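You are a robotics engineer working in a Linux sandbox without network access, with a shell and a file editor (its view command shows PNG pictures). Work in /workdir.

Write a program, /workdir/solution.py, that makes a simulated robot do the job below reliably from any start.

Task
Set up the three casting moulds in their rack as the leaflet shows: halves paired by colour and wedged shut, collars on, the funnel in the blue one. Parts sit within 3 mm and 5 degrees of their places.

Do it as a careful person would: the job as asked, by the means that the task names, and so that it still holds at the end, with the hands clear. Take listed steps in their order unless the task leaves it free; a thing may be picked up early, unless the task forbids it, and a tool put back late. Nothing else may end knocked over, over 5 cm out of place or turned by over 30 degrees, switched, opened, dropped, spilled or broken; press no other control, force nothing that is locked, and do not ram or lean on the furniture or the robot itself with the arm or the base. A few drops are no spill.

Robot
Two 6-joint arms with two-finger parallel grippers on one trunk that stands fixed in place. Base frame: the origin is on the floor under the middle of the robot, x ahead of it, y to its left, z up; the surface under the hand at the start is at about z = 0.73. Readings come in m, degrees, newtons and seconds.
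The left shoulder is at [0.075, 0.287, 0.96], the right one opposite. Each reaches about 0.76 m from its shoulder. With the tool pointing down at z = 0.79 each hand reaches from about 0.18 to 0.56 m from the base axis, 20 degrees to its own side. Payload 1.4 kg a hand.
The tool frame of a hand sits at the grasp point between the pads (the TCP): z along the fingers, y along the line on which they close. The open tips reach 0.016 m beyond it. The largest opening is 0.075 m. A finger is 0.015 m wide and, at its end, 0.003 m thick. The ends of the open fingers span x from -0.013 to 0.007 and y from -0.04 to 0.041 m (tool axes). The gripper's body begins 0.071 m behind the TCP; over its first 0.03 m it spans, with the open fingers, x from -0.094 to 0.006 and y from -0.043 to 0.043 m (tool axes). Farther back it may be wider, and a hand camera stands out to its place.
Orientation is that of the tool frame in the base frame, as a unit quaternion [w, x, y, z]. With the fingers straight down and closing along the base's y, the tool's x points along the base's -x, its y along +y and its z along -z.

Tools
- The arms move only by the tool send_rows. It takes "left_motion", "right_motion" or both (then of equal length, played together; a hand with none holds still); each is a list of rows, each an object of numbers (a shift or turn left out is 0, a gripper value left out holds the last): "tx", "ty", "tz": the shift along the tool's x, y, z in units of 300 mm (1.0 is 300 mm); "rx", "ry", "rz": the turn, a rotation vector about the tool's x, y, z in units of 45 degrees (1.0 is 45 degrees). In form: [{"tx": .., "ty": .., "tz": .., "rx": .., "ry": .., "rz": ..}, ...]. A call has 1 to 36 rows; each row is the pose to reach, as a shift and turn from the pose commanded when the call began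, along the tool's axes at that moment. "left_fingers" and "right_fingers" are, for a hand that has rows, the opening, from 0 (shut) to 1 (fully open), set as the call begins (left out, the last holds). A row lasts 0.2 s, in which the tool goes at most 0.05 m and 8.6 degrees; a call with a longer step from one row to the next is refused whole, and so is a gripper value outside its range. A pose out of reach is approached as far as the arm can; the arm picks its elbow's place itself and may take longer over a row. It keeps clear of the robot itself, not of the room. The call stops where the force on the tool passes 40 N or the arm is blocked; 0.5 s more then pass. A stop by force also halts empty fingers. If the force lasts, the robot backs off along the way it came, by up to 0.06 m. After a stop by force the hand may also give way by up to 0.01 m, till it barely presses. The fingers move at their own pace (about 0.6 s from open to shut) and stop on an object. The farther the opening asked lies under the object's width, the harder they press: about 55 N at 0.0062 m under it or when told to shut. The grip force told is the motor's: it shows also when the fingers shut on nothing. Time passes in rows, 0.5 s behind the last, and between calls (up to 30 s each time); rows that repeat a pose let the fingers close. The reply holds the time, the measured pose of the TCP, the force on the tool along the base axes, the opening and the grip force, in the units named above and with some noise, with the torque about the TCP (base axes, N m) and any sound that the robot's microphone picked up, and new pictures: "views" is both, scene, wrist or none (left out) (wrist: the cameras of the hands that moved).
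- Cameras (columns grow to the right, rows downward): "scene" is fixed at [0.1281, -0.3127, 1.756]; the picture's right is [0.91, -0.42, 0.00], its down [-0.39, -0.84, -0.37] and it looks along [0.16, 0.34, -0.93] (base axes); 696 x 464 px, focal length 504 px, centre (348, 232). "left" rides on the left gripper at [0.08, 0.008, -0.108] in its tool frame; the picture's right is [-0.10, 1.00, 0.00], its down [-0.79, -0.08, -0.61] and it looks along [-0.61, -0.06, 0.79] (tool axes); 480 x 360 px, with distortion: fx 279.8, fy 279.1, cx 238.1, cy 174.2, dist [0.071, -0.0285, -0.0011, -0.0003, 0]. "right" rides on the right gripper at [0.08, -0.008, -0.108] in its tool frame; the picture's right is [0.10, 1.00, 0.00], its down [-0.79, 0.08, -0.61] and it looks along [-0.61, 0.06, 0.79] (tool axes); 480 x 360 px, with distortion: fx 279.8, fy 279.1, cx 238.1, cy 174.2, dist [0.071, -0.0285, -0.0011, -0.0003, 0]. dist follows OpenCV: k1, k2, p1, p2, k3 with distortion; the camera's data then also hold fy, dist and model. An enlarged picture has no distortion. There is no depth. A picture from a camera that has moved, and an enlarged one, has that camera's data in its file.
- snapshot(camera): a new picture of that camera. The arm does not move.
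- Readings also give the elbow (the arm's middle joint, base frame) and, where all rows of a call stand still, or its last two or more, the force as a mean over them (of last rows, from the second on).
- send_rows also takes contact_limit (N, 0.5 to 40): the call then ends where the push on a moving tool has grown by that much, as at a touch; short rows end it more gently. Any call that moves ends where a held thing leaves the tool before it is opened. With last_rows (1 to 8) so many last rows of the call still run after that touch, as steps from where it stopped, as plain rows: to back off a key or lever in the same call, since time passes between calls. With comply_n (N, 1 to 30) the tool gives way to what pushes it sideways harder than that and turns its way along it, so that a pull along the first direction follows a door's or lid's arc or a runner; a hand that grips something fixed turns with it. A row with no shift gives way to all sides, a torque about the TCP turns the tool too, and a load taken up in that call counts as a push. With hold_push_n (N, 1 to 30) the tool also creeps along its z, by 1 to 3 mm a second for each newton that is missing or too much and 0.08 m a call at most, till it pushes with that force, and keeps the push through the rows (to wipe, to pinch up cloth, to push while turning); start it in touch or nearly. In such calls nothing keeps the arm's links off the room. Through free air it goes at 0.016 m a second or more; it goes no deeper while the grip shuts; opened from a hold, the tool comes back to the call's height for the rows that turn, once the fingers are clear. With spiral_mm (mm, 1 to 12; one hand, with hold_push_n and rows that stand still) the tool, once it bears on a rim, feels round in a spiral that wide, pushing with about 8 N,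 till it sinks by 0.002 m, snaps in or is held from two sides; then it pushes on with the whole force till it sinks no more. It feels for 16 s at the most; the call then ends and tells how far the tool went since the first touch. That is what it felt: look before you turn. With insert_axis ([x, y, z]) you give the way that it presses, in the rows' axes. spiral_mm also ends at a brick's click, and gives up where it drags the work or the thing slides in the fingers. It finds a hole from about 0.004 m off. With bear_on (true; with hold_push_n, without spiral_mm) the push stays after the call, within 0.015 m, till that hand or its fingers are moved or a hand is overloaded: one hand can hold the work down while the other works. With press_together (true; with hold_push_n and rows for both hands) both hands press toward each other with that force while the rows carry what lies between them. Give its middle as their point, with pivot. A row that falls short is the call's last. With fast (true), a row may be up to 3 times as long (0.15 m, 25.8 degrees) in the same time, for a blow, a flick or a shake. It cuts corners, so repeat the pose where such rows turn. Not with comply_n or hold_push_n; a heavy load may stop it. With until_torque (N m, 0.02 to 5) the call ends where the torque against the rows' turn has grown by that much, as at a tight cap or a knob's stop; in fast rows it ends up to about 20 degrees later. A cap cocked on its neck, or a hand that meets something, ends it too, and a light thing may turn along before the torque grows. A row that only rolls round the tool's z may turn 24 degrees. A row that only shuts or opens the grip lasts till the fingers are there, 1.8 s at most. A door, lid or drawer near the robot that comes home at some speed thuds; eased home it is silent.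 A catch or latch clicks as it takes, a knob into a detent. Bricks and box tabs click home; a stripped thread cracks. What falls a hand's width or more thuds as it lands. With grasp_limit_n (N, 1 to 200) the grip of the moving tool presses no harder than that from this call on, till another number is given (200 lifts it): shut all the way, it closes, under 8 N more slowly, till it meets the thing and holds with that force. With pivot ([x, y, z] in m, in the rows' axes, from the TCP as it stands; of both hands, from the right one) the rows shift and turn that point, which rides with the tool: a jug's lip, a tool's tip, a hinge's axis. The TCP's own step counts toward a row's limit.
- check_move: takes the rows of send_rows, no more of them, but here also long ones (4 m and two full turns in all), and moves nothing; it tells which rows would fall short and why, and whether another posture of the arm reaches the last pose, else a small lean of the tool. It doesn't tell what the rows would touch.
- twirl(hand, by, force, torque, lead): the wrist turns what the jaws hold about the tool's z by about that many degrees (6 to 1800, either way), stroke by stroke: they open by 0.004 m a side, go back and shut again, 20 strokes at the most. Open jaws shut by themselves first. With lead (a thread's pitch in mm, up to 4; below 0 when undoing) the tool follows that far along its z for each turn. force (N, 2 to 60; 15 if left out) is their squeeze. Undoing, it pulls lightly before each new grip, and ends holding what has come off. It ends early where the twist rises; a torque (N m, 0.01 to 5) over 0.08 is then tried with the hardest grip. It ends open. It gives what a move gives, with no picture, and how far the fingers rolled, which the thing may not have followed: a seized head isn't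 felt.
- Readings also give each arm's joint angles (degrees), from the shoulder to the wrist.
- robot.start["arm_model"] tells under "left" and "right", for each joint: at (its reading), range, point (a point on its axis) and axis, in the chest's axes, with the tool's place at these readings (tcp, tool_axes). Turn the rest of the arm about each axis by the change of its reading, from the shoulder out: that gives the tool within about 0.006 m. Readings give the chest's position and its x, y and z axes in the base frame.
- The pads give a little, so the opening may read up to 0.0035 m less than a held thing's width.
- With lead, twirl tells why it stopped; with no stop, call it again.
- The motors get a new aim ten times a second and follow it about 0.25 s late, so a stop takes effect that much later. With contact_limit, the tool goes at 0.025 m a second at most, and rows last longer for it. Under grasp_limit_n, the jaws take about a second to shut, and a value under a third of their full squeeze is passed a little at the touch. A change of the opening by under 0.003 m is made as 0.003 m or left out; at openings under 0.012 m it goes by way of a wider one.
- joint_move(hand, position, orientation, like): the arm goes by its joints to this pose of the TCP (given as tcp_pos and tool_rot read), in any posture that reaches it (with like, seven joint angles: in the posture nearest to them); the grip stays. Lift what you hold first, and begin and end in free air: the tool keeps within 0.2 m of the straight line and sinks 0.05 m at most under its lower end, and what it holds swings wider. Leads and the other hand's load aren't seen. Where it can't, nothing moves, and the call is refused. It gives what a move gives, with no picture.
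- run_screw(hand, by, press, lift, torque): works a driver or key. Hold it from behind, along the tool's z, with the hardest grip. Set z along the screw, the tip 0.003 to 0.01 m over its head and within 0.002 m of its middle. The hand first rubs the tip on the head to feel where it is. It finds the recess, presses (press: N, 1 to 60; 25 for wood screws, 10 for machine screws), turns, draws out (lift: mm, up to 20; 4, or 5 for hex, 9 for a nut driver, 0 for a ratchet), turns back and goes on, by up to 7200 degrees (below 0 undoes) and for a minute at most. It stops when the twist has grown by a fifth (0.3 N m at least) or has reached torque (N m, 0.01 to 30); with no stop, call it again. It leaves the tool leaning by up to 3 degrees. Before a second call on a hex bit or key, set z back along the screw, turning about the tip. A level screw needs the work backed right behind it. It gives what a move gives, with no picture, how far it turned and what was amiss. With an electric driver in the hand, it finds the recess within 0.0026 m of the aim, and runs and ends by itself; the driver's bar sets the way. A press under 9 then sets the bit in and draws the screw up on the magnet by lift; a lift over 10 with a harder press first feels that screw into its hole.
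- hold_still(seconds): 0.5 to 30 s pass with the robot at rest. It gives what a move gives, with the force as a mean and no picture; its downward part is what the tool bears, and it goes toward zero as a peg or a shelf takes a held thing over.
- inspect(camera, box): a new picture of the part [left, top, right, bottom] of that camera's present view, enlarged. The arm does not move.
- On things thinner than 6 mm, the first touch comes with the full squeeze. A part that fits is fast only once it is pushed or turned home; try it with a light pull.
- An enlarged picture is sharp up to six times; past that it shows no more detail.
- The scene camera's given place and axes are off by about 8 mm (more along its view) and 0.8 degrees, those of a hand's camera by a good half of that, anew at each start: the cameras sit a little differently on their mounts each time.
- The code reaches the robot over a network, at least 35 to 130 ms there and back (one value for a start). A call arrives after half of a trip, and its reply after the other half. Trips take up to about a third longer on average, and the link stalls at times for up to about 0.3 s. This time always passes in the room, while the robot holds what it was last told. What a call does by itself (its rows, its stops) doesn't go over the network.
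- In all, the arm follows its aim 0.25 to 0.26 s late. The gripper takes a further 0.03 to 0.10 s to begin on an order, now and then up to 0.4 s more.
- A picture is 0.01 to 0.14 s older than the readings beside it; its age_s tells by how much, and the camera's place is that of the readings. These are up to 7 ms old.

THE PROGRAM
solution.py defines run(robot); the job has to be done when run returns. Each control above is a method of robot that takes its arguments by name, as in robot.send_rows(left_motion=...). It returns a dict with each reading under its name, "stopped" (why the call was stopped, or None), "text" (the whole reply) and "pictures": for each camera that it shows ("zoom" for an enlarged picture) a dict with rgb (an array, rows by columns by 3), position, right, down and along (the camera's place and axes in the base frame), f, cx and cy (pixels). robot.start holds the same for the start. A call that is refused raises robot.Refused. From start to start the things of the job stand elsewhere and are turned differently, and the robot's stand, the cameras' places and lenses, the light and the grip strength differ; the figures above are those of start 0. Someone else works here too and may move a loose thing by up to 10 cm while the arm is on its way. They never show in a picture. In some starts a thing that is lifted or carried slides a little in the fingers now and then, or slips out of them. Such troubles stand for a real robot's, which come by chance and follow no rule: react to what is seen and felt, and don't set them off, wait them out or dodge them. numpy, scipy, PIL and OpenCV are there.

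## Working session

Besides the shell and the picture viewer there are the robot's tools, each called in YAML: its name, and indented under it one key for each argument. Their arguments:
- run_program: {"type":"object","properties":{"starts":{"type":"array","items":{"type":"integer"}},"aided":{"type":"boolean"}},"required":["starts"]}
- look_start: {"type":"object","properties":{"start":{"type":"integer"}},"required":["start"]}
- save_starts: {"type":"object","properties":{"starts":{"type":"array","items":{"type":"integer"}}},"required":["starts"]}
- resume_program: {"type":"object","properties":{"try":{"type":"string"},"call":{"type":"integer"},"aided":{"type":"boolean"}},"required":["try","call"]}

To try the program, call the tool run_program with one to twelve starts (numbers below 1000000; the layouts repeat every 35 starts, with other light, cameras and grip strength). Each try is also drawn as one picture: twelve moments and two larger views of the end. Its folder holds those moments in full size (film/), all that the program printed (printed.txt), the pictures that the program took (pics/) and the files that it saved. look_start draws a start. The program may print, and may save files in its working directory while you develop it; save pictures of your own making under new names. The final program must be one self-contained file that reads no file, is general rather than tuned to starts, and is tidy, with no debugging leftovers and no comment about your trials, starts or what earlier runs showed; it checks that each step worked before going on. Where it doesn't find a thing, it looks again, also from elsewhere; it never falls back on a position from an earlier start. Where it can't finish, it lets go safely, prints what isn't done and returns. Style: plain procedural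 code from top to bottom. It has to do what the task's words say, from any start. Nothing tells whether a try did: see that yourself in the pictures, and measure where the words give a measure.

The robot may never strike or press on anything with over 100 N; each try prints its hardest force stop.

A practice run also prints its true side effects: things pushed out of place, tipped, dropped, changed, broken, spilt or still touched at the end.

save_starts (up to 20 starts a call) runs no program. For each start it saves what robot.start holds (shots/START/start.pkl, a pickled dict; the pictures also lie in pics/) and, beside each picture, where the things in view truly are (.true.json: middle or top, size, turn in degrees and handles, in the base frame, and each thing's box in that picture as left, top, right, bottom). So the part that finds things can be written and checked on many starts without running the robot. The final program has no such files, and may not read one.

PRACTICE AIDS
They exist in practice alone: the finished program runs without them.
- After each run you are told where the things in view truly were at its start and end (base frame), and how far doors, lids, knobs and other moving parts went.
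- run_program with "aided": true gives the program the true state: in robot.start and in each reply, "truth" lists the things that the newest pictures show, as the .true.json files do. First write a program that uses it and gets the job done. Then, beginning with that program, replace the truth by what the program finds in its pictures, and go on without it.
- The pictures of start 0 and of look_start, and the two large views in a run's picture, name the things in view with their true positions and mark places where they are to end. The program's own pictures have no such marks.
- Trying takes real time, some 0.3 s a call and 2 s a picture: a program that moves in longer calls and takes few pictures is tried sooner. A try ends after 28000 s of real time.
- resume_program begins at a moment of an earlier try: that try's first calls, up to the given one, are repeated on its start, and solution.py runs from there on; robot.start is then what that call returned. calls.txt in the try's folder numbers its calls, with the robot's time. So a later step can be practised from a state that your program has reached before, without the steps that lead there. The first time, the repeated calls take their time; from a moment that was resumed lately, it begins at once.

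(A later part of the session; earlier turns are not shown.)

```bash
cd /workdir && cat src/p1_frames.py src/p2_shapes.py
```

```text
"""Set up the three casting moulds in their rack, in the order of the leaflet.

Lengths are in metres and angles in degrees.  A pose is a 4 x 4 matrix in the base frame.
The bench frame lies on the board under the middle of the rack, x towards its back wall.
"""
import heapq
from functools import lru_cache
from types import SimpleNamespace

import cv2
import numpy as np
from scipy.spatial import ConvexHull
from scipy.spatial.transform import Rotation

S = SimpleNamespace()


# ---------------------------------------------------------------- frames

def turn(axis, degrees):
    angle = np.radians(np.asarray(degrees, float))
    i, j = {"x": (1, 2), "y": (2, 0), "z": (0, 1)}[axis]
    pose = np.broadcast_to(np.eye(4), angle.shape + (4, 4)).copy()
    pose[..., i, i] = pose[..., j, j] = np.cos(angle)
    pose[..., j, i], pose[..., i, j] = np.sin(angle), -np.sin(angle)
    return pose


def shift(x=0.0, y=0.0, z=0.0):
    offset = np.stack(np.broadcast_arrays(x, y, z), -1)
    pose = np.broadcast_to(np.eye(4), offset.shape[:-1] + (4, 4)).copy()
    pose[..., :3, 3] = offset
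    return pose


def inverse(pose):
    result = pose.copy()
    result[..., :3, :3] = np.swapaxes(pose[..., :3, :3], -1, -2)
    result[..., :3, 3:] = -result[..., :3, :3] @ pose[..., :3, 3:]
    return result


def transform(pose, points):
    return np.asarray(points) @ np.swapaxes(pose[..., :3, :3], -1, -2) + pose[..., None, :3, 3]


def place_of(pose, point):
    return pose[..., :3, :3] @ np.asarray(point, float) + pose[..., :3, 3]


def from_vector(vector):
    """The pose for a rotation vector in radians followed by a shift."""
    pose = shift(*vector[3:])
    pose[:3, :3] = Rotation.from_rotvec(vector[:3]).as_matrix()
    return pose


def to_vector(pose):
    return np.concatenate([Rotation.from_matrix(pose[..., :3, :3]).as_rotvec(), pose[..., :3, 3]], -1)


def nudged(pose, point, change):
    """A pose turned about one of its points and shifted, both along the base axes."""
    pivot = place_of(pose, point)
    return shift(*pivot) @ from_vector(change) @ shift(*-pivot) @ pose


def change_between(before, after, point):
    return np.r_[to_vector(after @ inverse(before))[:3], place_of(after, point) - place_of(before, point)]


def length(vectors):
    return np.sqrt((vectors * vectors).sum(-1))


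def unit(vectors):
    return vectors / (length(vectors)[..., None] + 1e-12)


def heading(pose):
    return np.degrees(np.arctan2(pose[1, 0] - pose[0, 1], pose[0, 0] + pose[1, 1]))


def ramp(value, zero, one):
    return np.clip((value - zero) / (one - zero), 0, 1)


# ---------------------------------------------------------------- arms

SIDE = {"left": 1, "right": -1}
OTHER = {"left": "right", "right": "left"}
JOINT_LOW = np.array([-148.0, -88, 2, -88, 2, -118])
JOINT_HIGH = np.array([173.0, 118, 175, 88, 178, 118])
PARKED = np.array([-55.0, -25, 105, 75, 90, 0])
OVERVIEW = np.array([25.0, -15, 105, 80, 90, 25])
DOWN = turn("y", 180)
OPEN = 0.075


def link_poses(hand, q):
    """Poses of the upper arm, the forearm, the wrist link and the tool at joint angles q."""
    side, q = SIDE[hand], np.moveaxis(np.asarray(q, float), -1, 0)
    upper = shift(0.06, 0.3 * side, 0.96) @ turn("z", -side * q[0]) @ shift(0.02) @ turn("y", q[1])
    fore = upper @ shift(z=0.264) @ turn("y", q[2] - 90)
    wrist = fore @ shift(0.245, 0, 0.06) @ turn("y", q[3])
    flange = wrist @ shift(0.074) @ turn("z", side * (q[4] - 90)) @ turn("x", -side * q[5])
    return upper, fore, wrist, flange @ shift(0.1663, 0, -0.044) @ turn("y", 90)


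def tool_at(hand, q):
    return link_poses(hand, q)[3]


def joints_for(hand, tool):
    """Joint angles that give a tool pose; they hold NaN where it is out of reach."""
    side = SIDE[hand]
    wrist = place_of(tool, (-0.044, 0, -0.1663)) - (0.06, 0.3 * side, 0.96)
    swing = np.arctan2(wrist[..., 1], wrist[..., 0])
    local = turn("z", -np.degrees(swing)) @ tool
    yaw = np.arcsin(np.clip(local[..., 1, 2], -1, 1))
    pitch = np.arctan2(-local[..., 2, 2], local[..., 0, 2]) % (2 * np.pi)
    pitch = np.where(pitch > 1.5 * np.pi, pitch - 2 * np.pi, pitch)
    rest = turn("z", -np.degrees(yaw)) @ turn("y", -np.degrees(pitch)) @ local
    roll = np.arctan2(rest[..., 2, 1], rest[..., 1, 1])
    out = np.hypot(wrist[..., 0], wrist[..., 1]) - 0.02 - 0.074 * np.cos(pitch)
    up = wrist[..., 2] + 0.074 * np.sin(pitch)
    upper, fore = 0.264, np.hypot(0.245, 0.06)
    cosine = (out ** 2 + up ** 2 - upper ** 2 - fore ** 2) / (2 * upper * fore)
    bend = np.arccos(np.where(abs(cosine) < 0.995, cosine, np.nan))
    shoulder = np.arctan2(out, up) - np.arctan2(fore * np.sin(bend), upper + fore * np.cos(bend))
    elbow = bend + np.arctan2(0.06, 0.245)
    angles = [-side * swing, shoulder, elbow, pitch - shoulder - elbow + np.pi / 2, side * yaw + np.pi / 2, -side * roll]
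    return np.degrees(np.stack(angles, -1))


def joint_room(q):
    """Degrees left to the nearest joint stop; negative where there is no such posture."""
    return np.nan_to_num(np.minimum(q - JOINT_LOW, JOINT_HIGH - q).min(-1), nan=-99.0)


def camera_mount(hand):
    side = SIDE[hand]
    return shift(0.08, 0.008 * side, -0.1085) @ turn("z", 90 + 5.57 * side) @ turn("x", -37.7)


# ---------------------------------------------------------------- shapes
# A shape has points on its edges, to be matched with pictures, and convex solids, which hide
# things and must not be hit.  An edge point is a row: place, direction, the normals of the
# faces on its left and right, their colours, and whether it shows in outline only.

PLAIN, WHITE, STRIPE, BLUE, GREEN, YELLOW, BROWN, RED, WOOD, DARK = range(10)
COLOUR_NAMES = {BLUE: "blue", GREEN: "green", YELLOW: "yellow"}
SLOTS = {BLUE: 0.1, GREEN: 0.0, YELLOW: -0.1}
BOARD = (-0.209, 0.121, -0.42, 0.42)
COUNTS = {"half": 6, "wedge": 3, "collar": 3, "funnel": 1}
TABLE_Z, FLOOR_Z, RIB_Z, MOULD_Z = -0.012, 0.020, 0.032, 0.105
BACK_X, JOINT_X, FRONT_X, HOLDER_X = 0.0345, 0.0065, -0.0215, -0.1593
RING = (-0.119, -0.365, 0.0)


def edge(start, end, left, right, colours, step, outline=False):
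    start, end = np.asarray(start, float), np.asarray(end, float)
    count = max(1, int(length(end - start) / step))
    points = start + np.outer((np.arange(count) + 1) / (count + 1), end - start)
    return np.c_[points, np.tile(np.r_[unit(end - start), left, right, colours, outline], (count, 1))]


def moved_edges(pose, edges):
    vectors = edges[:, :12].reshape(-1, 4, 3) @ pose[:3, :3].T
    vectors[:, 0] += pose[:3, 3]
    return np.c_[vectors.reshape(-1, 12), edges[:, 12:]]


def profile_sides(profile):
    """Start, end, outward normal and previous normal of each side of an anticlockwise x-z profile."""
    corners = np.array([(x, 0.0, z) for x, z in profile])
    ends = np.roll(corners, -1, 0)
    normals = unit(np.cross((0, 1, 0), ends - corners))
    return zip(corners, ends, normals, np.roll(normals, 1, 0))


def prism_edges(profile, near, far, colour, step):
    y, both, edges = np.array([0.0, 1, 0]), (colour, colour), []
    for start, end, normal, previous in profile_sides(profile):
        edges += [edge(start + near * y, start + far * y, normal, previous, both, step),
                  edge(start + near * y, end + near * y, -y, normal, both, step),
                  edge(end + far * y, start + far * y, y, normal, both, step)]
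    return np.vstack(edges)


def lathe_edges(profile, colour):
    rings, lines = [], []
    for start, end, normal, previous in profile_sides(profile):
        if normal @ previous < 0.9:
            rings.append(np.r_[start, 0, 1, 0, normal, previous, colour, colour, 0])
        if normal[0] > 0.3:
            left, right = turn("z", (-5, 5))[:, :3, :3] @ normal
            lines.append(edge(start, end, left, right, (colour, colour), 0.003, True))
    return np.vstack([moved_edges(pose, np.vstack(rings + lines)) for pose in turn("z", np.arange(0, 360, 10))])


def patch_edges(pose, half_x, half_y, colours, step=0.004):
    corners = [(-half_x, -half_y, 0), (half_x, -half_y, 0), (half_x, half_y, 0), (-half_x, half_y, 0)]
    sides = [edge(corners[i - 1], corners[i], (0, 0, 1), (0, 0, 1), colours, step) for i in range(4)]
    return moved_edges(pose, np.vstack(sides))


def solid(corners):
    corners = np.array(corners, float)
    middle = (corners.min(0) + corners.max(0)) / 2
    planes = np.unique(ConvexHull(corners).equations.round(7) + 0.0, axis=0)
    return SimpleNamespace(corners=corners, planes=planes, middle=middle, radius=length(corners - middle).max())


def moved_solid(pose, body):
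    return SimpleNamespace(corners=transform(pose, body.corners), planes=body.planes @ inverse(pose),
                           middle=place_of(pose, body.middle), radius=body.radius)


def rectangle(x0, x1, z0, z1):
    return [(x0, z0), (x1, z0), (x1, z1), (x0, z1)]


def prism(profile, near, far):
    return solid([(x, y, z) for x, z in profile for y in (near, far)])


def lathe(profile):
    return solid([(r * np.cos(a), r * np.sin(a), z) for r, z in profile for a in np.arange(12) * np.pi / 6])


def shape(edges, solids, rests=(), twins=(), axial=False):
    """rests are the turns in which it lies on a level surface, twins the moves after which it looks
    nearly the same; axial shapes are round about z."""
    corners = np.vstack([body.corners for body in solids])
    middle = (corners.min(0) + corners.max(0)) / 2
    rests = [rest @ shift(*-middle) for rest in rests]
    rests = [shift(z=-transform(rest, corners)[:, 2].min()) @ rest for rest in rests]
    return SimpleNamespace(edges=np.vstack(edges), solids=solids, corners=corners, middle=middle, rests=rests,
                           twins=[np.eye(4), *twins], axial=axial)


def half_shape():
    """A mould half stands on its origin with its cavity towards x."""
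    profile = rectangle(-0.014, 0.014, 0, 0.085)
    block = prism_edges(profile, -0.029, 0.029, WHITE, 0.004)
    block = block[length(block[:, :3] - (0.014, 0, 0.085)) > 0.0145]
    rim = np.array([[0.013, 0, 0.085, 0, 1, 0, -1, 0, 0.1, 0, 0, 1, WHITE, WHITE, 0]])
    notch = [moved_edges(shift(0.014) @ turn("z", angle), rim) for angle in range(105, 256, 15)]
    top = patch_edges(shift(-0.009, 0, 0.085), 0.004, 0.027, (STRIPE, PLAIN))
    back = patch_edges(shift(-0.014, 0, 0.076) @ turn("y", -90), 0.007, 0.027, (STRIPE, PLAIN))
    rests = [*turn("y", (0, 90, -90)), *turn("x", (90, -90))]
    twins = [shift(z=0.0425) @ turn(axis, 180) @ shift(z=-0.0425) for axis in "xyz"]
    return shape([block, top, back] + notch, [prism(profile, -0.029, 0.029)], rests, twins)


def wedge_shape():
    """A wedge stands on its thin end, its flat face through the origin and towards x."""
    profile = [(-0.007, 0), (0, 0), (0, 0.07), (-0.018, 0.07)]
    rests = [*turn("y", (0, -81, 90, -55, 55)), *turn("x", (90, -90))]
    bisector = shift(-0.00625, 0, 0.035) @ turn("y", -4.465)
    twin = bisector @ turn("z", 180) @ inverse(bisector)
    return shape([prism_edges(profile, -0.02, 0.02, BROWN, 0.003)], [prism(profile, -0.02, 0.02)], rests, [twin])


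def collar_shape():
    profile = [(0.0075, 0), (0.0118, 0), (0.0118, 0.008), (0.0195, 0.008), (0.0195, 0.026), (0.012, 0.026)]
    edges = lathe_edges(profile, WHITE)
    edges = edges[np.hypot(edges[:, 0], edges[:, 1]) > 0.01]
    return shape([edges], [lathe(profile[1:3]), lathe(profile[3:5])], turn("y", (0, 90, 180)), axial=True)


def funnel_shape():
    profile = [(0.004, 0), (0.0067, 0), (0.0067, 0.02), (0.016, 0.02), (0.016, 0.023), (0.0075, 0.023),
               (0.028, 0.048), (0.028, 0.06), (0.025, 0.06), (0.025, 0.049), (0.004, 0.024)]
    edges = lathe_edges(profile, RED)
    inner = (edges[:, 2] > 0.0235) & (edges[:, 2] < 0.055) & (edges[:, 14] == 0) & (np.hypot(edges[:, 0], edges[:, 1]) < 0.027)
    solids = [lathe(profile[1:3]), lathe(profile[3:5]), lathe(profile[5:8])]
    return shape([edges[~inner]], solids, turn("y", (0, 66, 180)), axial=True)


def bench_shape():
    """The rack on its board, with the rails that hold the wedges and the ring that holds the funnel."""
    front = [(-0.056, FLOOR_Z), (-0.0295, FLOOR_Z), (-0.0355, 0.062), (-0.056, 0.062)]
    trough = [(-0.056, 0), (0.056, 0), (0.056, 0.07), (BACK_X, 0.07), (BACK_X, FLOOR_Z)] + front[1:]
    board = rectangle(*BOARD[:2], TABLE_Z, 0)
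    edges = [prism_edges(trough, -0.155, 0.155, WOOD, 0.008), prism_edges(board, *BOARD[2:], WOOD, 0.02)]
    solids = [prism(part, -0.155, 0.155) for part in
              (rectangle(-0.056, 0.056, 0, FLOOR_Z), rectangle(BACK_X, 0.056, FLOOR_Z, 0.07), front)]
    for colour, y in SLOTS.items():
        edges += [patch_edges(shift(-0.047, y, 0.062), 0.007, 0.025, (colour, PLAIN)),
                  patch_edges(shift(-0.056, y, 0.0415) @ turn("y", -90), 0.0105, 0.025, (colour, PLAIN))]
        for near in (y + 0.0305, y - 0.0375):
            ribs = prism_edges(rectangle(-0.025, 0.034, FLOOR_Z, RIB_Z), near, near + 0.007, PLAIN, 0.007)
            edges.append(ribs[(ribs[:, 2] > RIB_Z - 1e-4) & (abs(ribs[:, 3]) > 0.9)])
    for x in (-0.171, -0.153):
        rail = rectangle(x, x + 0.0054, 0, 0.024)
        edges.append(prism_edges(rail, -0.11, 0.11, PLAIN, 0.02))
        solids.append(prism(rail, -0.11, 0.11))
    segment = solid([(r * np.cos(a), r * np.sin(a), z) for r in (0.01, 0.02) for a in np.radians((0, 30, 60)) for z in (0, 0.021)])
    ring = [moved_solid(shift(*RING) @ pose, segment) for pose in turn("z", np.arange(0, 360, 60))]
    return shape(edges, solids + ring + [prism(board, *BOARD[2:])])


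def leaflet_shape():
    """The leaflet leans back from its lower edge, which lies on the origin."""
    sheet = patch_edges(turn("y", -60) @ shift(0.15), 0.15, 0.21, (WHITE, PLAIN), 0.008)
    return shape([sheet], [prism([(-0.002, 0), (0.19, 0), (0.155, 0.265), (0.15, 0.265)], -0.21, 0.21)])


# Sections of a finger: z in the tool frame, the x of its two edges, and its thickness.
FINGER = np.array([(0.0153, 0.0018, 0.006, 0.0022), (0.0103, -0.0077, 0.0064, 0.003), (0.0008, -0.0157, 0.0071, 0.0042),
                   (-0.0092, -0.0225, 0.0079, 0.005), (-0.0212, -0.0301, 0.0089, 0.0073), (-0.0322, -0.0372, 0.0097, 0.0113),
                   (-0.0412, -0.058, 0.0104, 0.0141), (-0.06, -0.095, 0.012, 0.026)])


def finger_outline():
    """The open fingers as the hand's own camera sees them."""
    edges, facing = [], (0.6, 0, -0.8)
    for side in (1, -1):
        inner = [(back, side * OPEN / 2, z) for z, back, _, _ in FINGER[5::-1]]
        outer = [(front, side * (OPEN / 2 + thick), z) for z, _, front, thick in FINGER[:7]]
        line = np.array(inner + outer)[::side]
        edges += [edge(a, b, facing, facing, (DARK, PLAIN), length(b - a) / 4.5) for a, b in zip(line, line[1:])]
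    edges = np.vstack(edges)
    return SimpleNamespace(edges=edges, solids=[], corners=edges[:, :3], middle=np.zeros(3))


def hand_solids(opening):
    """What hides the view from a hand's camera, in the tool frame."""
    solids = [prism(rectangle(-0.095, 0.01, -0.1, -0.067), -0.07, 0.07)]
    for side in (1, -1):
        for sections in (FINGER[:5], FINGER[4:]):
            solids.append(solid([(x + np.sign(x) * 0.001, side * (opening / 2 + y), z + 0.001) for z, back, front, thick in sections
                                 for x in (back - 0.002, front) for y in (-0.0005, thick + 0.001)]))
    return solids


def hand_balls(opening):
    """Balls (x, y, z, radius) in the tool frame that fill the fingers, the gripper and its camera."""
    balls = []
    for z in (0.0145, 0.009, 0.002, -0.006, -0.015, -0.026, -0.039, -0.053):
        back, front, thick = (np.interp(-z, -FINGER[:, 0], FINGER[:, i]) for i in (1, 2, 3))
        radius = max(thick / 2, 0.0015)
        for x in np.linspace(back + radius - 0.002, front - radius, 2 + int((front - back) / (0.008 + thick))):
            balls += [(x, side * (opening / 2 + radius), z, radius) for side in (1, -1)]
    wide = max(0.03, opening / 2 + 0.012)
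    balls += [(x, y, -0.077, 0.018) for x in (-0.083, -0.043, -0.003) for y in (-wide, 0, wide)]
    balls += [(-0.05, 0, z, 0.044) for z in (-0.11, -0.14, -0.17)]
    balls += [(x, 0, -0.125, 0.018) for x in (0.005, 0.03, 0.055)]
    balls += [(0.09 + x, y, -0.119 + z, 0.012) for x, z in ((0.012, 0), (-0.012, 0), (0, 0.012), (0, -0.012)) for y in (-0.014, 0.014)]
    return np.array(balls)


SHAPES = {"half": half_shape(), "wedge": wedge_shape(), "collar": collar_shape(), "funnel": funnel_shape(),
          "bench": bench_shape(), "leaflet": leaflet_shape()}
FORE_BALLS = np.array([(0, 0, 0, 0.055)] + [(x, 0, 0.06, 0.045) for x in (0.06, 0.12, 0.18, 0.245)])
WRIST_BALLS = np.array([(0.04, 0, 0, 0.045), (0.074, 0, 0.03, 0.04)])
TRUNK = [prism(rectangle(-0.09, 0.163, 0.6, 0.865), -0.433, 0.433), prism(rectangle(-0.09, 0.15, 0.865, 0.893), -0.42, 0.42),
         prism(rectangle(-0.09, -0.02, 0.893, 1.9), -0.04, 0.04)]
TRUNK += [moved_solid(shift(0.065, y), lathe([(0.06, 0.893), (0.06, 1.01)])) for y in (-0.3, 0.3)]
TABLE = prism(rectangle(-0.6, 0.6, -0.1, TABLE_Z), -0.9, 0.9)
LOOSE_ZONE = prism(rectangle(-0.22, 0.25, -0.1, 0.085), -0.5, 0.5)
LEAFLET_ZONE = prism([(0.12, -0.1), (0.5, -0.1), (0.5, 0.26), (0.25, 0.26), (0.12, 0.02)], -0.45, 0.45)
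```

```bash
cd /workdir && cat src/p3_vision.py src/p4_motion.py
```

```text
# ---------------------------------------------------------------- pictures

NO_FIT = SimpleNamespace(score=0.0, support=0.0, weakest=0.0, tint=0.0, share=0.0, count=0)


def colour_maps(rgb):
    """How well each pixel fits each colour, from 0 to 1."""
    red, green, blue = np.moveaxis(np.log(rgb + 8), -1, 0)
    a, b, value = red - green, blue - green, rgb.max(-1)
    maps = np.zeros((10,) + value.shape, np.float32)
    strong = ramp(-b - a, 0.4, 0.7)
    maps[BLUE] = ramp(b, 0.25, 0.45)
    maps[GREEN] = strong * ramp(a, 0.12, 0.02)
    maps[YELLOW] = strong - maps[GREEN]
    maps[STRIPE] = maps[BLUE] + strong
    reddish = ramp(a + 0.6 * b, 0.14, 0.24)
    maps[RED] = reddish * np.maximum(ramp(a, 0.7, 0.9), ramp(a + 1.6 * b, 0.1, 0.25))
    maps[BROWN] = reddish * ramp(a, 1.15, 0.95)
    neutral = ramp(np.hypot(a - 0.03, b + 0.04), 0.3, 0.14)
    maps[WHITE] = neutral * ramp(value, 30, 70)
    maps[DARK] = neutral * ramp(value, 100, 50)
    maps[WOOD] = ramp(a - b, 0.15, 0.35) * (1 - strong) * (1 - reddish)
    return maps


def make_view(picture, camera, blockers=()):
    smooth = cv2.GaussianBlur(picture["rgb"].astype(np.float32), (0, 0), 0.7)
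    return SimpleNamespace(camera=camera, blockers=list(blockers), smooth=smooth, colours=colour_maps(smooth),
                           focal=np.array([picture["f"], picture.get("fy", picture["f"])]),
                           centre=np.array([picture["cx"], picture["cy"]]) - 0.5,
                           dist=np.array(picture.get("dist", np.zeros(5)), float),
                           size=np.array(smooth.shape[1::-1]), features=None)


def project(view, points):
    local = (points - view.camera[..., None, :3, 3]) @ view.camera[..., :3, :3]
    depth = np.maximum(local[..., 2], 1e-3)
    x, y = local[..., 0] / depth, local[..., 1] / depth
    k1, k2, p1, p2, _ = view.dist
    r = np.minimum(x * x + y * y, 1.3)
    gain = 1 + k1 * r + k2 * r * r
    bent = [x * gain + 2 * p1 * x * y + p2 * (r + 2 * x * x), y * gain + p1 * (r + 2 * y * y) + 2 * p2 * x * y]
    return np.stack(bent, -1) * view.focal + view.centre, depth


def in_frame(view, pixels, border=4):
    return ((pixels > border) & (pixels < view.size - 1 - border)).all(-1)


def point_on_level(view, pixel, z):
    """Where the ray through a pixel comes down to the height z."""
    flat = (np.asarray(pixel, float) - view.centre) / view.focal
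    flat = cv2.undistortPoints(flat.reshape(1, 1, 2), np.eye(3), view.dist).ravel()
    ray = view.camera[:3, :3] @ np.r_[flat, 1]
    return view.camera[:3, 3] + ray * (z - view.camera[2, 3]) / min(ray[2], -0.05)


def hidden(solids, points, eye):
    if not solids:
        return np.zeros(len(points), bool)
    planes = np.vstack([body.planes for body in solids])
    firsts = np.cumsum([0] + [len(body.planes) for body in solids[:-1]])
    outside = points @ planes[:, :3].T + planes[:, 3] + 0.0004
    rate = (eye - points) @ planes[:, :3].T + 1e-12
    enter = np.maximum.reduceat(np.where(rate < 0, -outside / rate, 0), firsts, 1)
    leave = np.minimum.reduceat(np.where(rate > 0, -outside / rate, 1), firsts, 1)
    return (np.maximum(enter, 0) < np.minimum(leave, 1)).any(1)


def in_the_way(view, solids, form, pose):
    """Those solids that lie near the line of sight to a shape."""
    eye, middle = view.camera[:3, 3], place_of(pose, form.middle)
    size, sight = length(form.corners - form.middle).max(), middle - eye
    near = []
    for body in solids:
        part = np.clip((body.middle - eye) @ sight / (sight @ sight), 0, 1)
        if length(eye + part * sight - body.middle) < body.radius + size:
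            near.append(body)
    return near


def edges_in_view(view, form, pose, blockers):
    """The edge points of a shape that show: places, pixels, left normals and the colours on both sides."""
    eye = place_of(inverse(pose), view.camera[:3, 3])
    edges = form.edges
    sight = unit(eye - edges[:, :3])
    left, right = (edges[:, 6:9] * sight).sum(1), (edges[:, 9:12] * sight).sum(1)
    clear = (np.maximum(left, right) > 0.12) & (np.minimum(abs(left), abs(right)) > 0.06)
    shows = np.where(edges[:, 14] > 0, left * right < 0, clear)
    if len(form.solids) > 1:
        shows[shows] = ~hidden(form.solids, edges[shows, :3], eye)
    edges, faces = edges[shows], np.c_[left, right][shows] > 0
    points = transform(pose, edges[:, :3])
    pixels = project(view, points)[0]
    keep = in_frame(view, pixels)
    keep[keep] = ~hidden(blockers, points[keep], view.camera[:3, 3])
    edges, faces, points, pixels = edges[keep], faces[keep], points[keep], pixels[keep]
    along = unit(project(view, points + edges[:, 3:6] @ pose[:3, :3].T * 1e-4)[0] - pixels)
    colours = edges[:, 12:14].astype(int)
    own = faces & (colours != PLAIN)
    signs = np.where(own, 1.0, -0.5) * (np.where(own, colours, colours[:, ::-1]) != PLAIN)
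    return SimpleNamespace(points=points, pixels=pixels, normals=along[:, ::-1] * (1, -1), share=len(points) / max(1, shows.sum()),
                           colours=np.where(own, colours, colours[:, ::-1]), signs=signs)


def colour_at(view, colours, pixels):
    spots = np.clip(np.rint(pixels).astype(int), 0, view.size - 1)
    return view.colours[colours, spots[..., 1], spots[..., 0]]


def match_edges(view, seen, reach):
    """For each edge point, the offset along its normal to the likeliest edge, and that edge's strength."""
    offsets = np.arange(-reach - 2, reach + 3)
    lines = seen.pixels[:, None] + offsets[:, None] * seen.normals[:, None]
    along = seen.normals[:, None, ::-1] * (1, -1)
    profile = sum(cv2.remap(view.smooth, (lines + step * along).astype(np.float32), None, cv2.INTER_LINEAR,
                            borderMode=cv2.BORDER_REPLICATE) for step in (-1.5, 0, 1.5)) / 3
    slope = length(profile[:, 2:] - profile[:, :-2]) / 2
    before, peak, after = slope[:, :-2], slope[:, 1:-1], slope[:, 2:]
    strength = ramp(peak / (profile[:, 2:-2].mean(-1) + 40), 0.012, 0.07) * ((peak >= before) & (peak > after))
    fitting = (colour_at(view, seen.colours[:, :1], lines[:, 4:]) * seen.signs[:, :1]
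               + colour_at(view, seen.colours[:, 1:], lines[:, :-4]) * seen.signs[:, 1:])
    merit = np.sqrt(strength) * (1.1 + fitting) * np.exp(-0.7 * (offsets[2:-2] / reach) ** 2)
    best = np.arange(len(merit)), merit.argmax(1)
    fine = 0.5 * (before[best] - after[best]) / np.minimum(before[best] - 2 * peak[best] + after[best], -1e-6)
    return offsets[2:-2][best[1]] + np.clip(fine, -1, 1), strength[best]


def belief(angles, shifts, frame=np.eye(4)):
    """Information matrix for a pose that is known to within these degrees and metres along a frame's axes."""
    axes = np.kron(np.eye(2), frame[:3, :3])
    return axes @ np.diag(1 / np.r_[np.radians(angles), shifts] ** 2) @ axes.T


def fit_shape(view, form, pose, prior, blockers=(), reaches=(8, 5, 3, 2, 2), expected=None):
    """Moves a shape until its edges lie on those of the picture; prior ties it to the expected pose."""
    expected = pose if expected is None else expected
    blockers = in_the_way(view, view.blockers + list(blockers), form, pose)
    for reach in reaches:
        seen = edges_in_view(view, form, pose, blockers)
        if len(seen.points) < 12:
            return NO_FIT
        offsets, strength = match_edges(view, seen, reach)
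        middle = place_of(pose, form.middle)
        local = transform(inverse(view.camera), seen.points)
        scaled = seen.normals * view.focal / local[:, 2:]
        slope = np.c_[scaled, -(scaled * local[:, :2]).sum(1) / local[:, 2]] @ view.camera[:3, :3].T
        jacobian = np.c_[np.cross(seen.points - middle, slope), slope]
        drift = change_between(expected, pose, form.middle)
        step, noise = np.zeros(6), max(1.0, reach / 2)
        for spread in (1.0, 0.5, 0.3, 0.3, 0.3):
            weight = np.sqrt(strength) / (1 + ((offsets - jacobian @ step) / (spread * reach)) ** 2) ** 2 / noise ** 2
            information = (jacobian.T * weight) @ jacobian
            step = np.linalg.solve(information + prior, (jacobian.T * weight) @ offsets - prior @ drift)
        pose = nudged(pose, form.middle, step)
    backing = np.sqrt(strength) * np.exp(-((offsets - jacobian @ step) / 0.9) ** 2)
    facing = (seen.normals @ turn("z", np.arange(0, 180, 15))[:, :2, 0].T) ** 4
    support, weakest = backing.mean(), (backing @ facing / (facing.sum(0) + 0.5)).min()
    sides = seen.pixels[:, None] + seen.normals[:, None] * np.array([[2.0], [-2.0]])
    own = seen.signs > 0
    tints = [colour_at(view, colour, sides[own & (seen.colours == colour)]).mean() for colour in np.unique(seen.colours[own])
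             if (own & (seen.colours == colour)).sum() > 5]
    tint = np.mean(tints) if tints else 0.0
    return SimpleNamespace(pose=pose, score=support * min(1.0, 0.25 + tint), support=support, weakest=weakest, tint=tint,
                           share=seen.share, count=len(seen.points), information=information, seen=seen)


def evidence(fit):
    """Ranks rival fits: of two equally good ones, the one that explains more edges wins."""
    return (fit.score - 0.4) * fit.count if fit.count else -99.0


def feature_maps(view):
    """The colour maps followed by maps of edges in eight directions, all widened for a coarse search."""
    if view.features is None:
        light = view.smooth.mean(-1) + 40
        dx, dy = (cv2.Sobel(view.smooth, -1, i, 1 - i, scale=0.125) for i in (1, 0))
        xx, xy, yy = (dx * dx).sum(-1), (dx * dy).sum(-1), (dy * dy).sum(-1)
        strength = ramp(np.sqrt(xx + yy) / light, 0.02, 0.09)
        direction = np.arctan2(2 * xy, xx - yy)
        edges = [cv2.dilate((strength * ramp(np.cos(direction - k * np.pi / 4), 0.3, 0.85)).astype(np.float32), np.ones((2, 2)), anchor=(0, 0))
                 for k in range(8)]
        view.features = np.stack([cv2.copyMakeBorder(cv2.GaussianBlur(layer, (0, 0), 1.2), *[64] * 4, cv2.BORDER_CONSTANT)
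                                  for layer in list(view.colours) + edges])
    return view.features


def slide_shape(view, form, poses, reach, blockers=(), stride=3, least_share=0.2):
    """Slides each pose over the picture by up to reach pixels; gives merits and poses, the best first."""
    features = feature_maps(view)
    _, rows, columns = features.shape
    steps = np.arange(-(min(reach, 57) // stride), min(reach, 57) // stride + 1) * stride
    slides = np.stack(np.meshgrid(steps, steps), -1).reshape(-1, 2).astype(int)
    blockers, found = in_the_way(view, view.blockers + list(blockers), form, poses[0]), []
    for pose in poses:
        seen = edges_in_view(view, form, pose, blockers)
        if len(seen.points) < 15 or seen.share < least_share:
            continue
        some = np.linspace(0, len(seen.points) - 1, min(len(seen.points), len(form.edges) // 6 + 20)).astype(int)
        pixels, normals = seen.pixels[some], seen.normals[some]
        direction = np.rint(np.arctan2(normals[:, 1], normals[:, 0]) * 8 / np.pi).astype(int) % 8
        layers = np.r_[10 + direction, seen.colours[some].T.ravel()]
        signs = seen.signs[some].T.ravel()
        weights = np.r_[np.ones(len(some)), 0.5 * signs] / (len(some) + 0.5 * signs[signs > 0].sum() + 6)
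        spots = np.rint(np.r_[pixels, pixels + 2.5 * normals, pixels - 2.5 * normals]).astype(int) + 64
        index = (layers * rows + spots[:, 1]) * columns + spots[:, 0]
        merits = weights @ features.ravel()[index[:, None] + slides @ (1, columns)]
        depth = project(view, seen.points)[1].mean()
        move = view.camera[:3, :2] @ (slides[merits.argmax()] / view.focal * depth)
        found.append((merits.max(), shift(*move) @ pose))
    return sorted(found, key=lambda item: -item[0])


def blobs(mask, smallest):
    """Middle and area of each patch of a mask, the largest first."""
    count, _, stats, middles = cv2.connectedComponentsWithStats(mask.astype(np.uint8))
    return sorted([(middles[i], stats[i, 4]) for i in range(1, count) if stats[i, 4] >= smallest], key=lambda item: -item[1])


def outline_mask(view, solids, grow):
    mask = np.zeros(view.size[::-1], np.uint8)
    for body in solids:
        pixels, depth = project(view, body.corners)
        if (depth > 0.01).sum() > 2:
            cv2.fillConvexPoly(mask, cv2.convexHull(np.clip(pixels[depth > 0.01], -3000, 3000).astype(np.int32)), 1)
    return cv2.dilate(mask, np.ones((2 * grow + 1, 2 * grow + 1))) > 0


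def find_shape(view, form, poses, reach, prior, blockers=(), tries=3, expected=None):
    """The best fit that comes of sliding these poses over the picture."""
    starts = slide_shape(view, form, poses, reach, blockers)[:tries]
    fits = [fit_shape(view, form, pose, prior, blockers, expected=expected) for _, pose in starts]
    return max(fits, key=evidence, default=NO_FIT)


# ---------------------------------------------------------------- moving the arms
# Plans are made in true joint angles.  They differ from the readings by an error that is
# learnt from the pictures, and the readings trail the aim by the joints' friction.

FRICTION = np.array([0.2, 0.6, 0.3, 0.2, 0.3, 0.3])
PLAY = np.array([0.16, 0.04, 0.03, 0.04, 0.03, 0.05])
STIFFNESS = np.array([100.0, 100, 100, 100, 100, 100])
WEIGHTS = {"half": 1.7, "wedge": 0.2, "collar": 0.3, "funnel": 0.2}


class Trouble(Exception):
    """A step did not go as planned."""


def sag(q):
    """How far the links bend down at the joints, which grows with the lever of the gripper's weight."""
    slopes = np.radians(np.cumsum(q[..., 1:4], -1))
    wrist = 0.14 * np.sin(slopes[..., 2])
    elbow = wrist + 0.25 * np.sin(slopes[..., 1] - 0.24)
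    shoulder = elbow + 0.264 * np.sin(slopes[..., 0])
    return np.stack([0 * wrist, 1.5 * (shoulder - 0.3), 1.5 * (elbow - 0.25), 2.5 * wrist, 0 * wrist, 0 * wrist], -1)


def joints_now(hand):
    return S.read[hand] + sag(S.read[hand]) + S.play[hand] + S.offset[hand]


def tool_now(hand):
    return tool_at(hand, joints_now(hand))


def held_by(hand):
    return S.held if S.held and S.held.hand == hand else None


def as_read(hand, q):
    return q - sag(q) - S.offset[hand]


def take_readings(reply):
    S.reply = reply  # dbg
    for hand in SIDE:
        w, x, y, z = reply[hand + "_tool_rot"]
        tool = shift(*reply[hand + "_tcp_pos"])
        tool[:3, :3] = Rotation.from_quat([x, y, z, w]).as_matrix()
        q = joints_for(hand, tool)
        q = q if np.isfinite(q).all() else np.delete(np.array(reply[hand + "_joint angles"], float), 2)
        S.play[hand] = np.clip(S.play.get(hand, 0) + S.read.get(hand, q) - q, -PLAY, PLAY)
        S.read[hand] = q
        S.opening[hand] = reply[hand + "_opening"]
    if S.held:
        S.held.pose = tool_now(S.held.hand) @ S.held.grip


def send(hand, aims, step=0.04, **options):
    """Leads the arm through these joint aims in rows no longer than step; a stop on the way is a Trouble."""
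    path, previous = [], S.aim[hand]
    for aim in aims:
        tools = tool_at(hand, np.linspace(previous, aim, 25))
        moves = to_vector(inverse(tools[:-1]) @ tools[1:])
        count = 24 * max(length(moves[:, 3:]).max() / step, np.degrees(length(moves[:, :3]).max()) / min(8.0, 400 * step))
        path += list(np.linspace(previous, aim, int(count) + 2)[1:])
        previous = aim
    while path:
        part, path = np.array(path[:36]), path[36:]
        moves = to_vector(inverse(tool_at(hand, S.aim[hand])) @ tool_at(hand, part))
        rows = [dict(zip(("rx", "ry", "rz", "tx", "ty", "tz"), map(float, move / np.repeat((np.pi / 4, 0.3), 3)))) for move in moves]
        try:
            reply = S.robot.send_rows(**{hand + "_motion": rows}, **options)
        except S.robot.Refused as refusal:
            raise Trouble(f"the {hand} arm refused a move ({refusal})") from refusal
        take_readings(reply)
        S.aim[hand] = part[-1]
        if reply["stopped"] or "out of reach" in reply["text"]:
            S.aim, S.aim_known = dict(S.read), dict.fromkeys(SIDE, False)
            raise Trouble(f"the {hand} arm stopped short ({reply['stopped'] or 'out of reach'})")


def wind_up(hand, q, force):
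    """How far the aim must lead the soft joints for the tool to exert a force."""
    levers = (tool_at(hand, q[..., None, :] + 0.01 * np.eye(6)) - tool_at(hand, q)[..., None, :, :])[..., :3, 3] / np.radians(0.01)
    return np.degrees(levers @ force / STIFFNESS)


def aim_for(hand, q, coming_from, force=(0, 0, 0)):
    """The aim that brings the joints to rest at q, against their friction and the load, pushing with a force."""
    weight = WEIGHTS[S.held.kind] if held_by(hand) else 0.0
    lead = wind_up(hand, q, np.add(force, (0, 0, weight)))
    return as_read(hand, q) + lead + S.trim[hand] + (FRICTION + PLAY) * np.clip((q - coming_from) / 0.15, -1, 1)


def glide(hand, tool, step=0.02, force=(0, 0, 0)):
    """Moves the tool along a straight line, pushing with a force."""
    start = tool_now(hand)
    move = to_vector(inverse(start) @ tool)
    parts = np.linspace(0, 1, 2 + int(length(move[3:]) / 0.018))
    path = joints_for(hand, np.array([start @ from_vector(move * part) for part in parts]))
    if joint_room(as_read(hand, path[1:])).min() < 0:
        raise Trouble(f"the {hand} arm cannot follow a straight line here")
    send(hand, aim_for(hand, path[1:], path[:-1], force), step)
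    _note("glide", hand, tool)  # dbg


def expect_at(hand, tool):
    """It is a Trouble if the tool has been held up on a way that should have been free."""
    if length(tool_now(hand)[:3, 3] - tool[:3, 3]) > 0.008:
        raise Trouble(f"the {hand} hand met something on its way")


def relax(hand):
    """Takes the tension out of the joints without moving them."""
    send(hand, [S.read[hand]], 0.008)


def set_fingers(hand, opening, **options):
    send(hand, [S.aim[hand]] * 4, **{hand + "_fingers": float(np.clip(opening / OPEN, 0, 1))}, **options)


# ---------------------------------------------------------------- keeping clear

def solids_of(things):
    return [moved_solid(thing.pose, body) for thing in things for body in SHAPES[thing.kind].solids]


def surroundings(*but):
    return solids_of([thing for thing in [S.bench, S.leaflet] + S.parts if thing and not any(thing is x for x in but)])


def obstacles(*but):
    zones = [moved_solid(S.bench.pose, zone) for zone in ([TABLE] if S.leaflet else [TABLE, LEAFLET_ZONE])]
    return TRUNK + zones + surroundings(*but)


def ball_gaps(centres, radii, solids, enough=0.03):
    """For each set of balls, its distance from the nearest solid, counted up to enough."""
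    flat, sizes = centres.reshape(-1, 3), np.broadcast_to(radii, centres.shape[:-1]).ravel()
    gaps = np.full(len(flat), enough)
    low, high = flat.T - sizes - enough, flat.T + sizes + enough
    for body in solids:
        least, most = body.corners.min(0), body.corners.max(0)
        near = np.flatnonzero((low[2] < most[2]) & (low[1] < most[1]) & (high[1] > least[1]))
        near = near[(low[0, near] < most[0]) & (high[0, near] > least[0]) & (high[2, near] > least[2])]
        beyond = (flat[near] @ body.planes[:, :3].T + body.planes[:, 3]).max(1, initial=-1.0) - sizes[near]
        gaps[near] = np.minimum(gaps[near], beyond)
    return gaps.reshape(centres.shape[:-1]).min(-1)


@lru_cache(None)
def outer_points(kind):
    """Points on and between the corners of a part, to stand for it among obstacles."""
    corners = SHAPES[kind].corners[::1 if len(SHAPES[kind].corners) < 10 else 5]
    pairs = np.triu_indices(len(corners))
    return np.unique(((corners[pairs[0]] + corners[pairs[1]]) / 2).round(3), axis=0)


def arm_gaps(hand, q, opening, solids, load=None):
    """The room left round the arm at each posture; load holds the points of a carried part in the tool frame."""
    _, fore, wrist, tool = link_poses(hand, q)
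    balls = hand_balls(opening)
    if load is not None:
        balls = np.vstack([balls, np.c_[load, np.zeros(len(load))]])
    groups = ((tool, balls), (wrist, WRIST_BALLS), (fore, FORE_BALLS))
    centres = np.concatenate([transform(pose, group[:, :3]) for pose, group in groups], -2)
    return ball_gaps(centres, np.concatenate([group[:, 3] for _, group in groups]), solids)


def joint_distance(a, b):
    return length((a - b) * (1, 1, 1, 0.6, 0.6, 0.3))


def leg_is_clear(hand, a, b, opening, solids, load):
    """Whether the arm keeps its distance from a to b; near the ends it may be as close as it is there."""
    path = np.linspace(a, b, 3 + int(joint_distance(a, b) / 2))
    tips = tool_at(hand, path)[:, :3, 3]
    for group, enough in (([moved_solid(S.bench.pose, LOOSE_ZONE)], 0.01), (solids, 0.02)):
        gaps = arm_gaps(hand, path, opening, group, load)
        wanted = np.minimum(gaps[0] + 0.2 * length(tips - tips[0]), gaps[-1] + 0.2 * length(tips - tips[-1]))
        if (gaps < np.minimum(wanted, enough) - 0.002).any():
            return False
    return True


def find_route(hand, start, goal, opening, solids, load):
    """The shortest chain of postures that leads to the goal clear of everything, or None."""
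    if leg_is_clear(hand, start, goal, opening, solids, load):
        return [goal]
    ends = tool_at(hand, np.array([start, goal]))
    raised = joints_for(hand, shift(z=np.array([0.03, 0.06, 0.1, 0.15]))[:, None] @ ends).reshape(-1, 6)
    between = start + S.random.rand(80, 1).round(1) * (goal - start) + S.random.randn(80, 6) * (10, 12, 12, 10, 8, 15) - (0, 12, 0, 0, 0, 0)
    drawn_in = [end + (OVERVIEW - end) * (0, 1, 1, 1, 1, 0) * part for end in (start, goal) for part in (0.15, 0.3, 0.6, 1)]
    ways = np.vstack([raised, drawn_in, between, OVERVIEW])
    ways = ways[joint_room(as_read(hand, ways)) > 2]
    nodes = np.vstack([start, goal, ways[arm_gaps(hand, ways, opening, solids, load) > 0.02]])
    queue, done = [(0.0, 0.0, [0])], set()
    while queue:
        _, cost, chain = heapq.heappop(queue)
        last = chain[-1]
        if last in done or (last and not leg_is_clear(hand, nodes[chain[-2]], nodes[last], opening, solids, load)):
            continue
        if last == 1:
            return list(nodes[chain[1:]])
        done.add(last)
        for i in set(range(len(nodes))) - done:
            so_far = cost + joint_distance(nodes[last], nodes[i]) + 3
            heapq.heappush(queue, (so_far + 1.3 * joint_distance(nodes[i], nodes[1]), so_far, chain + [i]))
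    return None


def regain_aim(hand):
    """After a stop the commanded pose is known only roughly; a move to an absolute pose settles it."""
    tool = tool_at(hand, S.aim[hand])
    x, y, z, w = Rotation.from_matrix(tool[:3, :3]).as_quat().tolist()
    try:
        take_readings(S.robot.joint_move(hand=hand, position=tool[:3, 3].tolist(), orientation=[w, x, y, z],
                                         like=np.insert(S.aim[hand], 2, 0).tolist()))
    except S.robot.Refused:
        return
    S.aim_known[hand] = True


def back_away(hand, distance):
    """Draws the hand back along its fingers, or else upwards, as far as the arm allows."""
    tool = tool_now(hand)
    for end in [way for part in (1, 0.5) for way in (tool @ shift(z=-distance * part), shift(z=distance * part) @ tool)]:
        q = joints_for(hand, end)
        if joint_room(as_read(hand, q)) > 1 and arm_gaps(hand, q, S.opening[hand], TRUNK) > 0:
            return glide(hand, end)


def travel(hand, goal, opening=None):
    """Brings an arm to a posture through free air, after the other arm has made way."""
    if goal is not PARKED and joint_distance(joints_now(OTHER[hand]), PARKED) > 15:
        travel(OTHER[hand], PARKED)
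    held, width = held_by(hand), max(S.opening[hand], opening or 0)
    load = transform(held.grip, outer_points(held.kind)) if held else None
    for attempt in range(3):
        start = joints_now(hand)
        route = find_route(hand, start, goal, width, obstacles(held), load)
        if route:
            break
        if arm_gaps(hand, start, width, obstacles(held) + [moved_solid(S.bench.pose, LOOSE_ZONE)], load) < 0.015:
            back_away(hand, 0.04)
    else:
        raise Trouble(f"no clear way for the {hand} arm")
    S.trim[hand] *= 0.5
    before = ([start] + route)[-2]
    last_aim = aim_for(hand, goal, before)
    corners = [as_read(hand, q) for q in route[:-1] for _ in range(2)]
    near_goal = last_aim + (before - goal) * min(0.3, 2 / (joint_distance(before, goal) + 1e-6))
    fingers = {hand + "_fingers": min(1.0, opening / OPEN)} if opening is not None else {}
    send(hand, corners + [near_goal, last_aim, last_aim], 0.03 if held else 0.045, **fingers)
    if not S.aim_known[hand]:
        regain_aim(hand)
```

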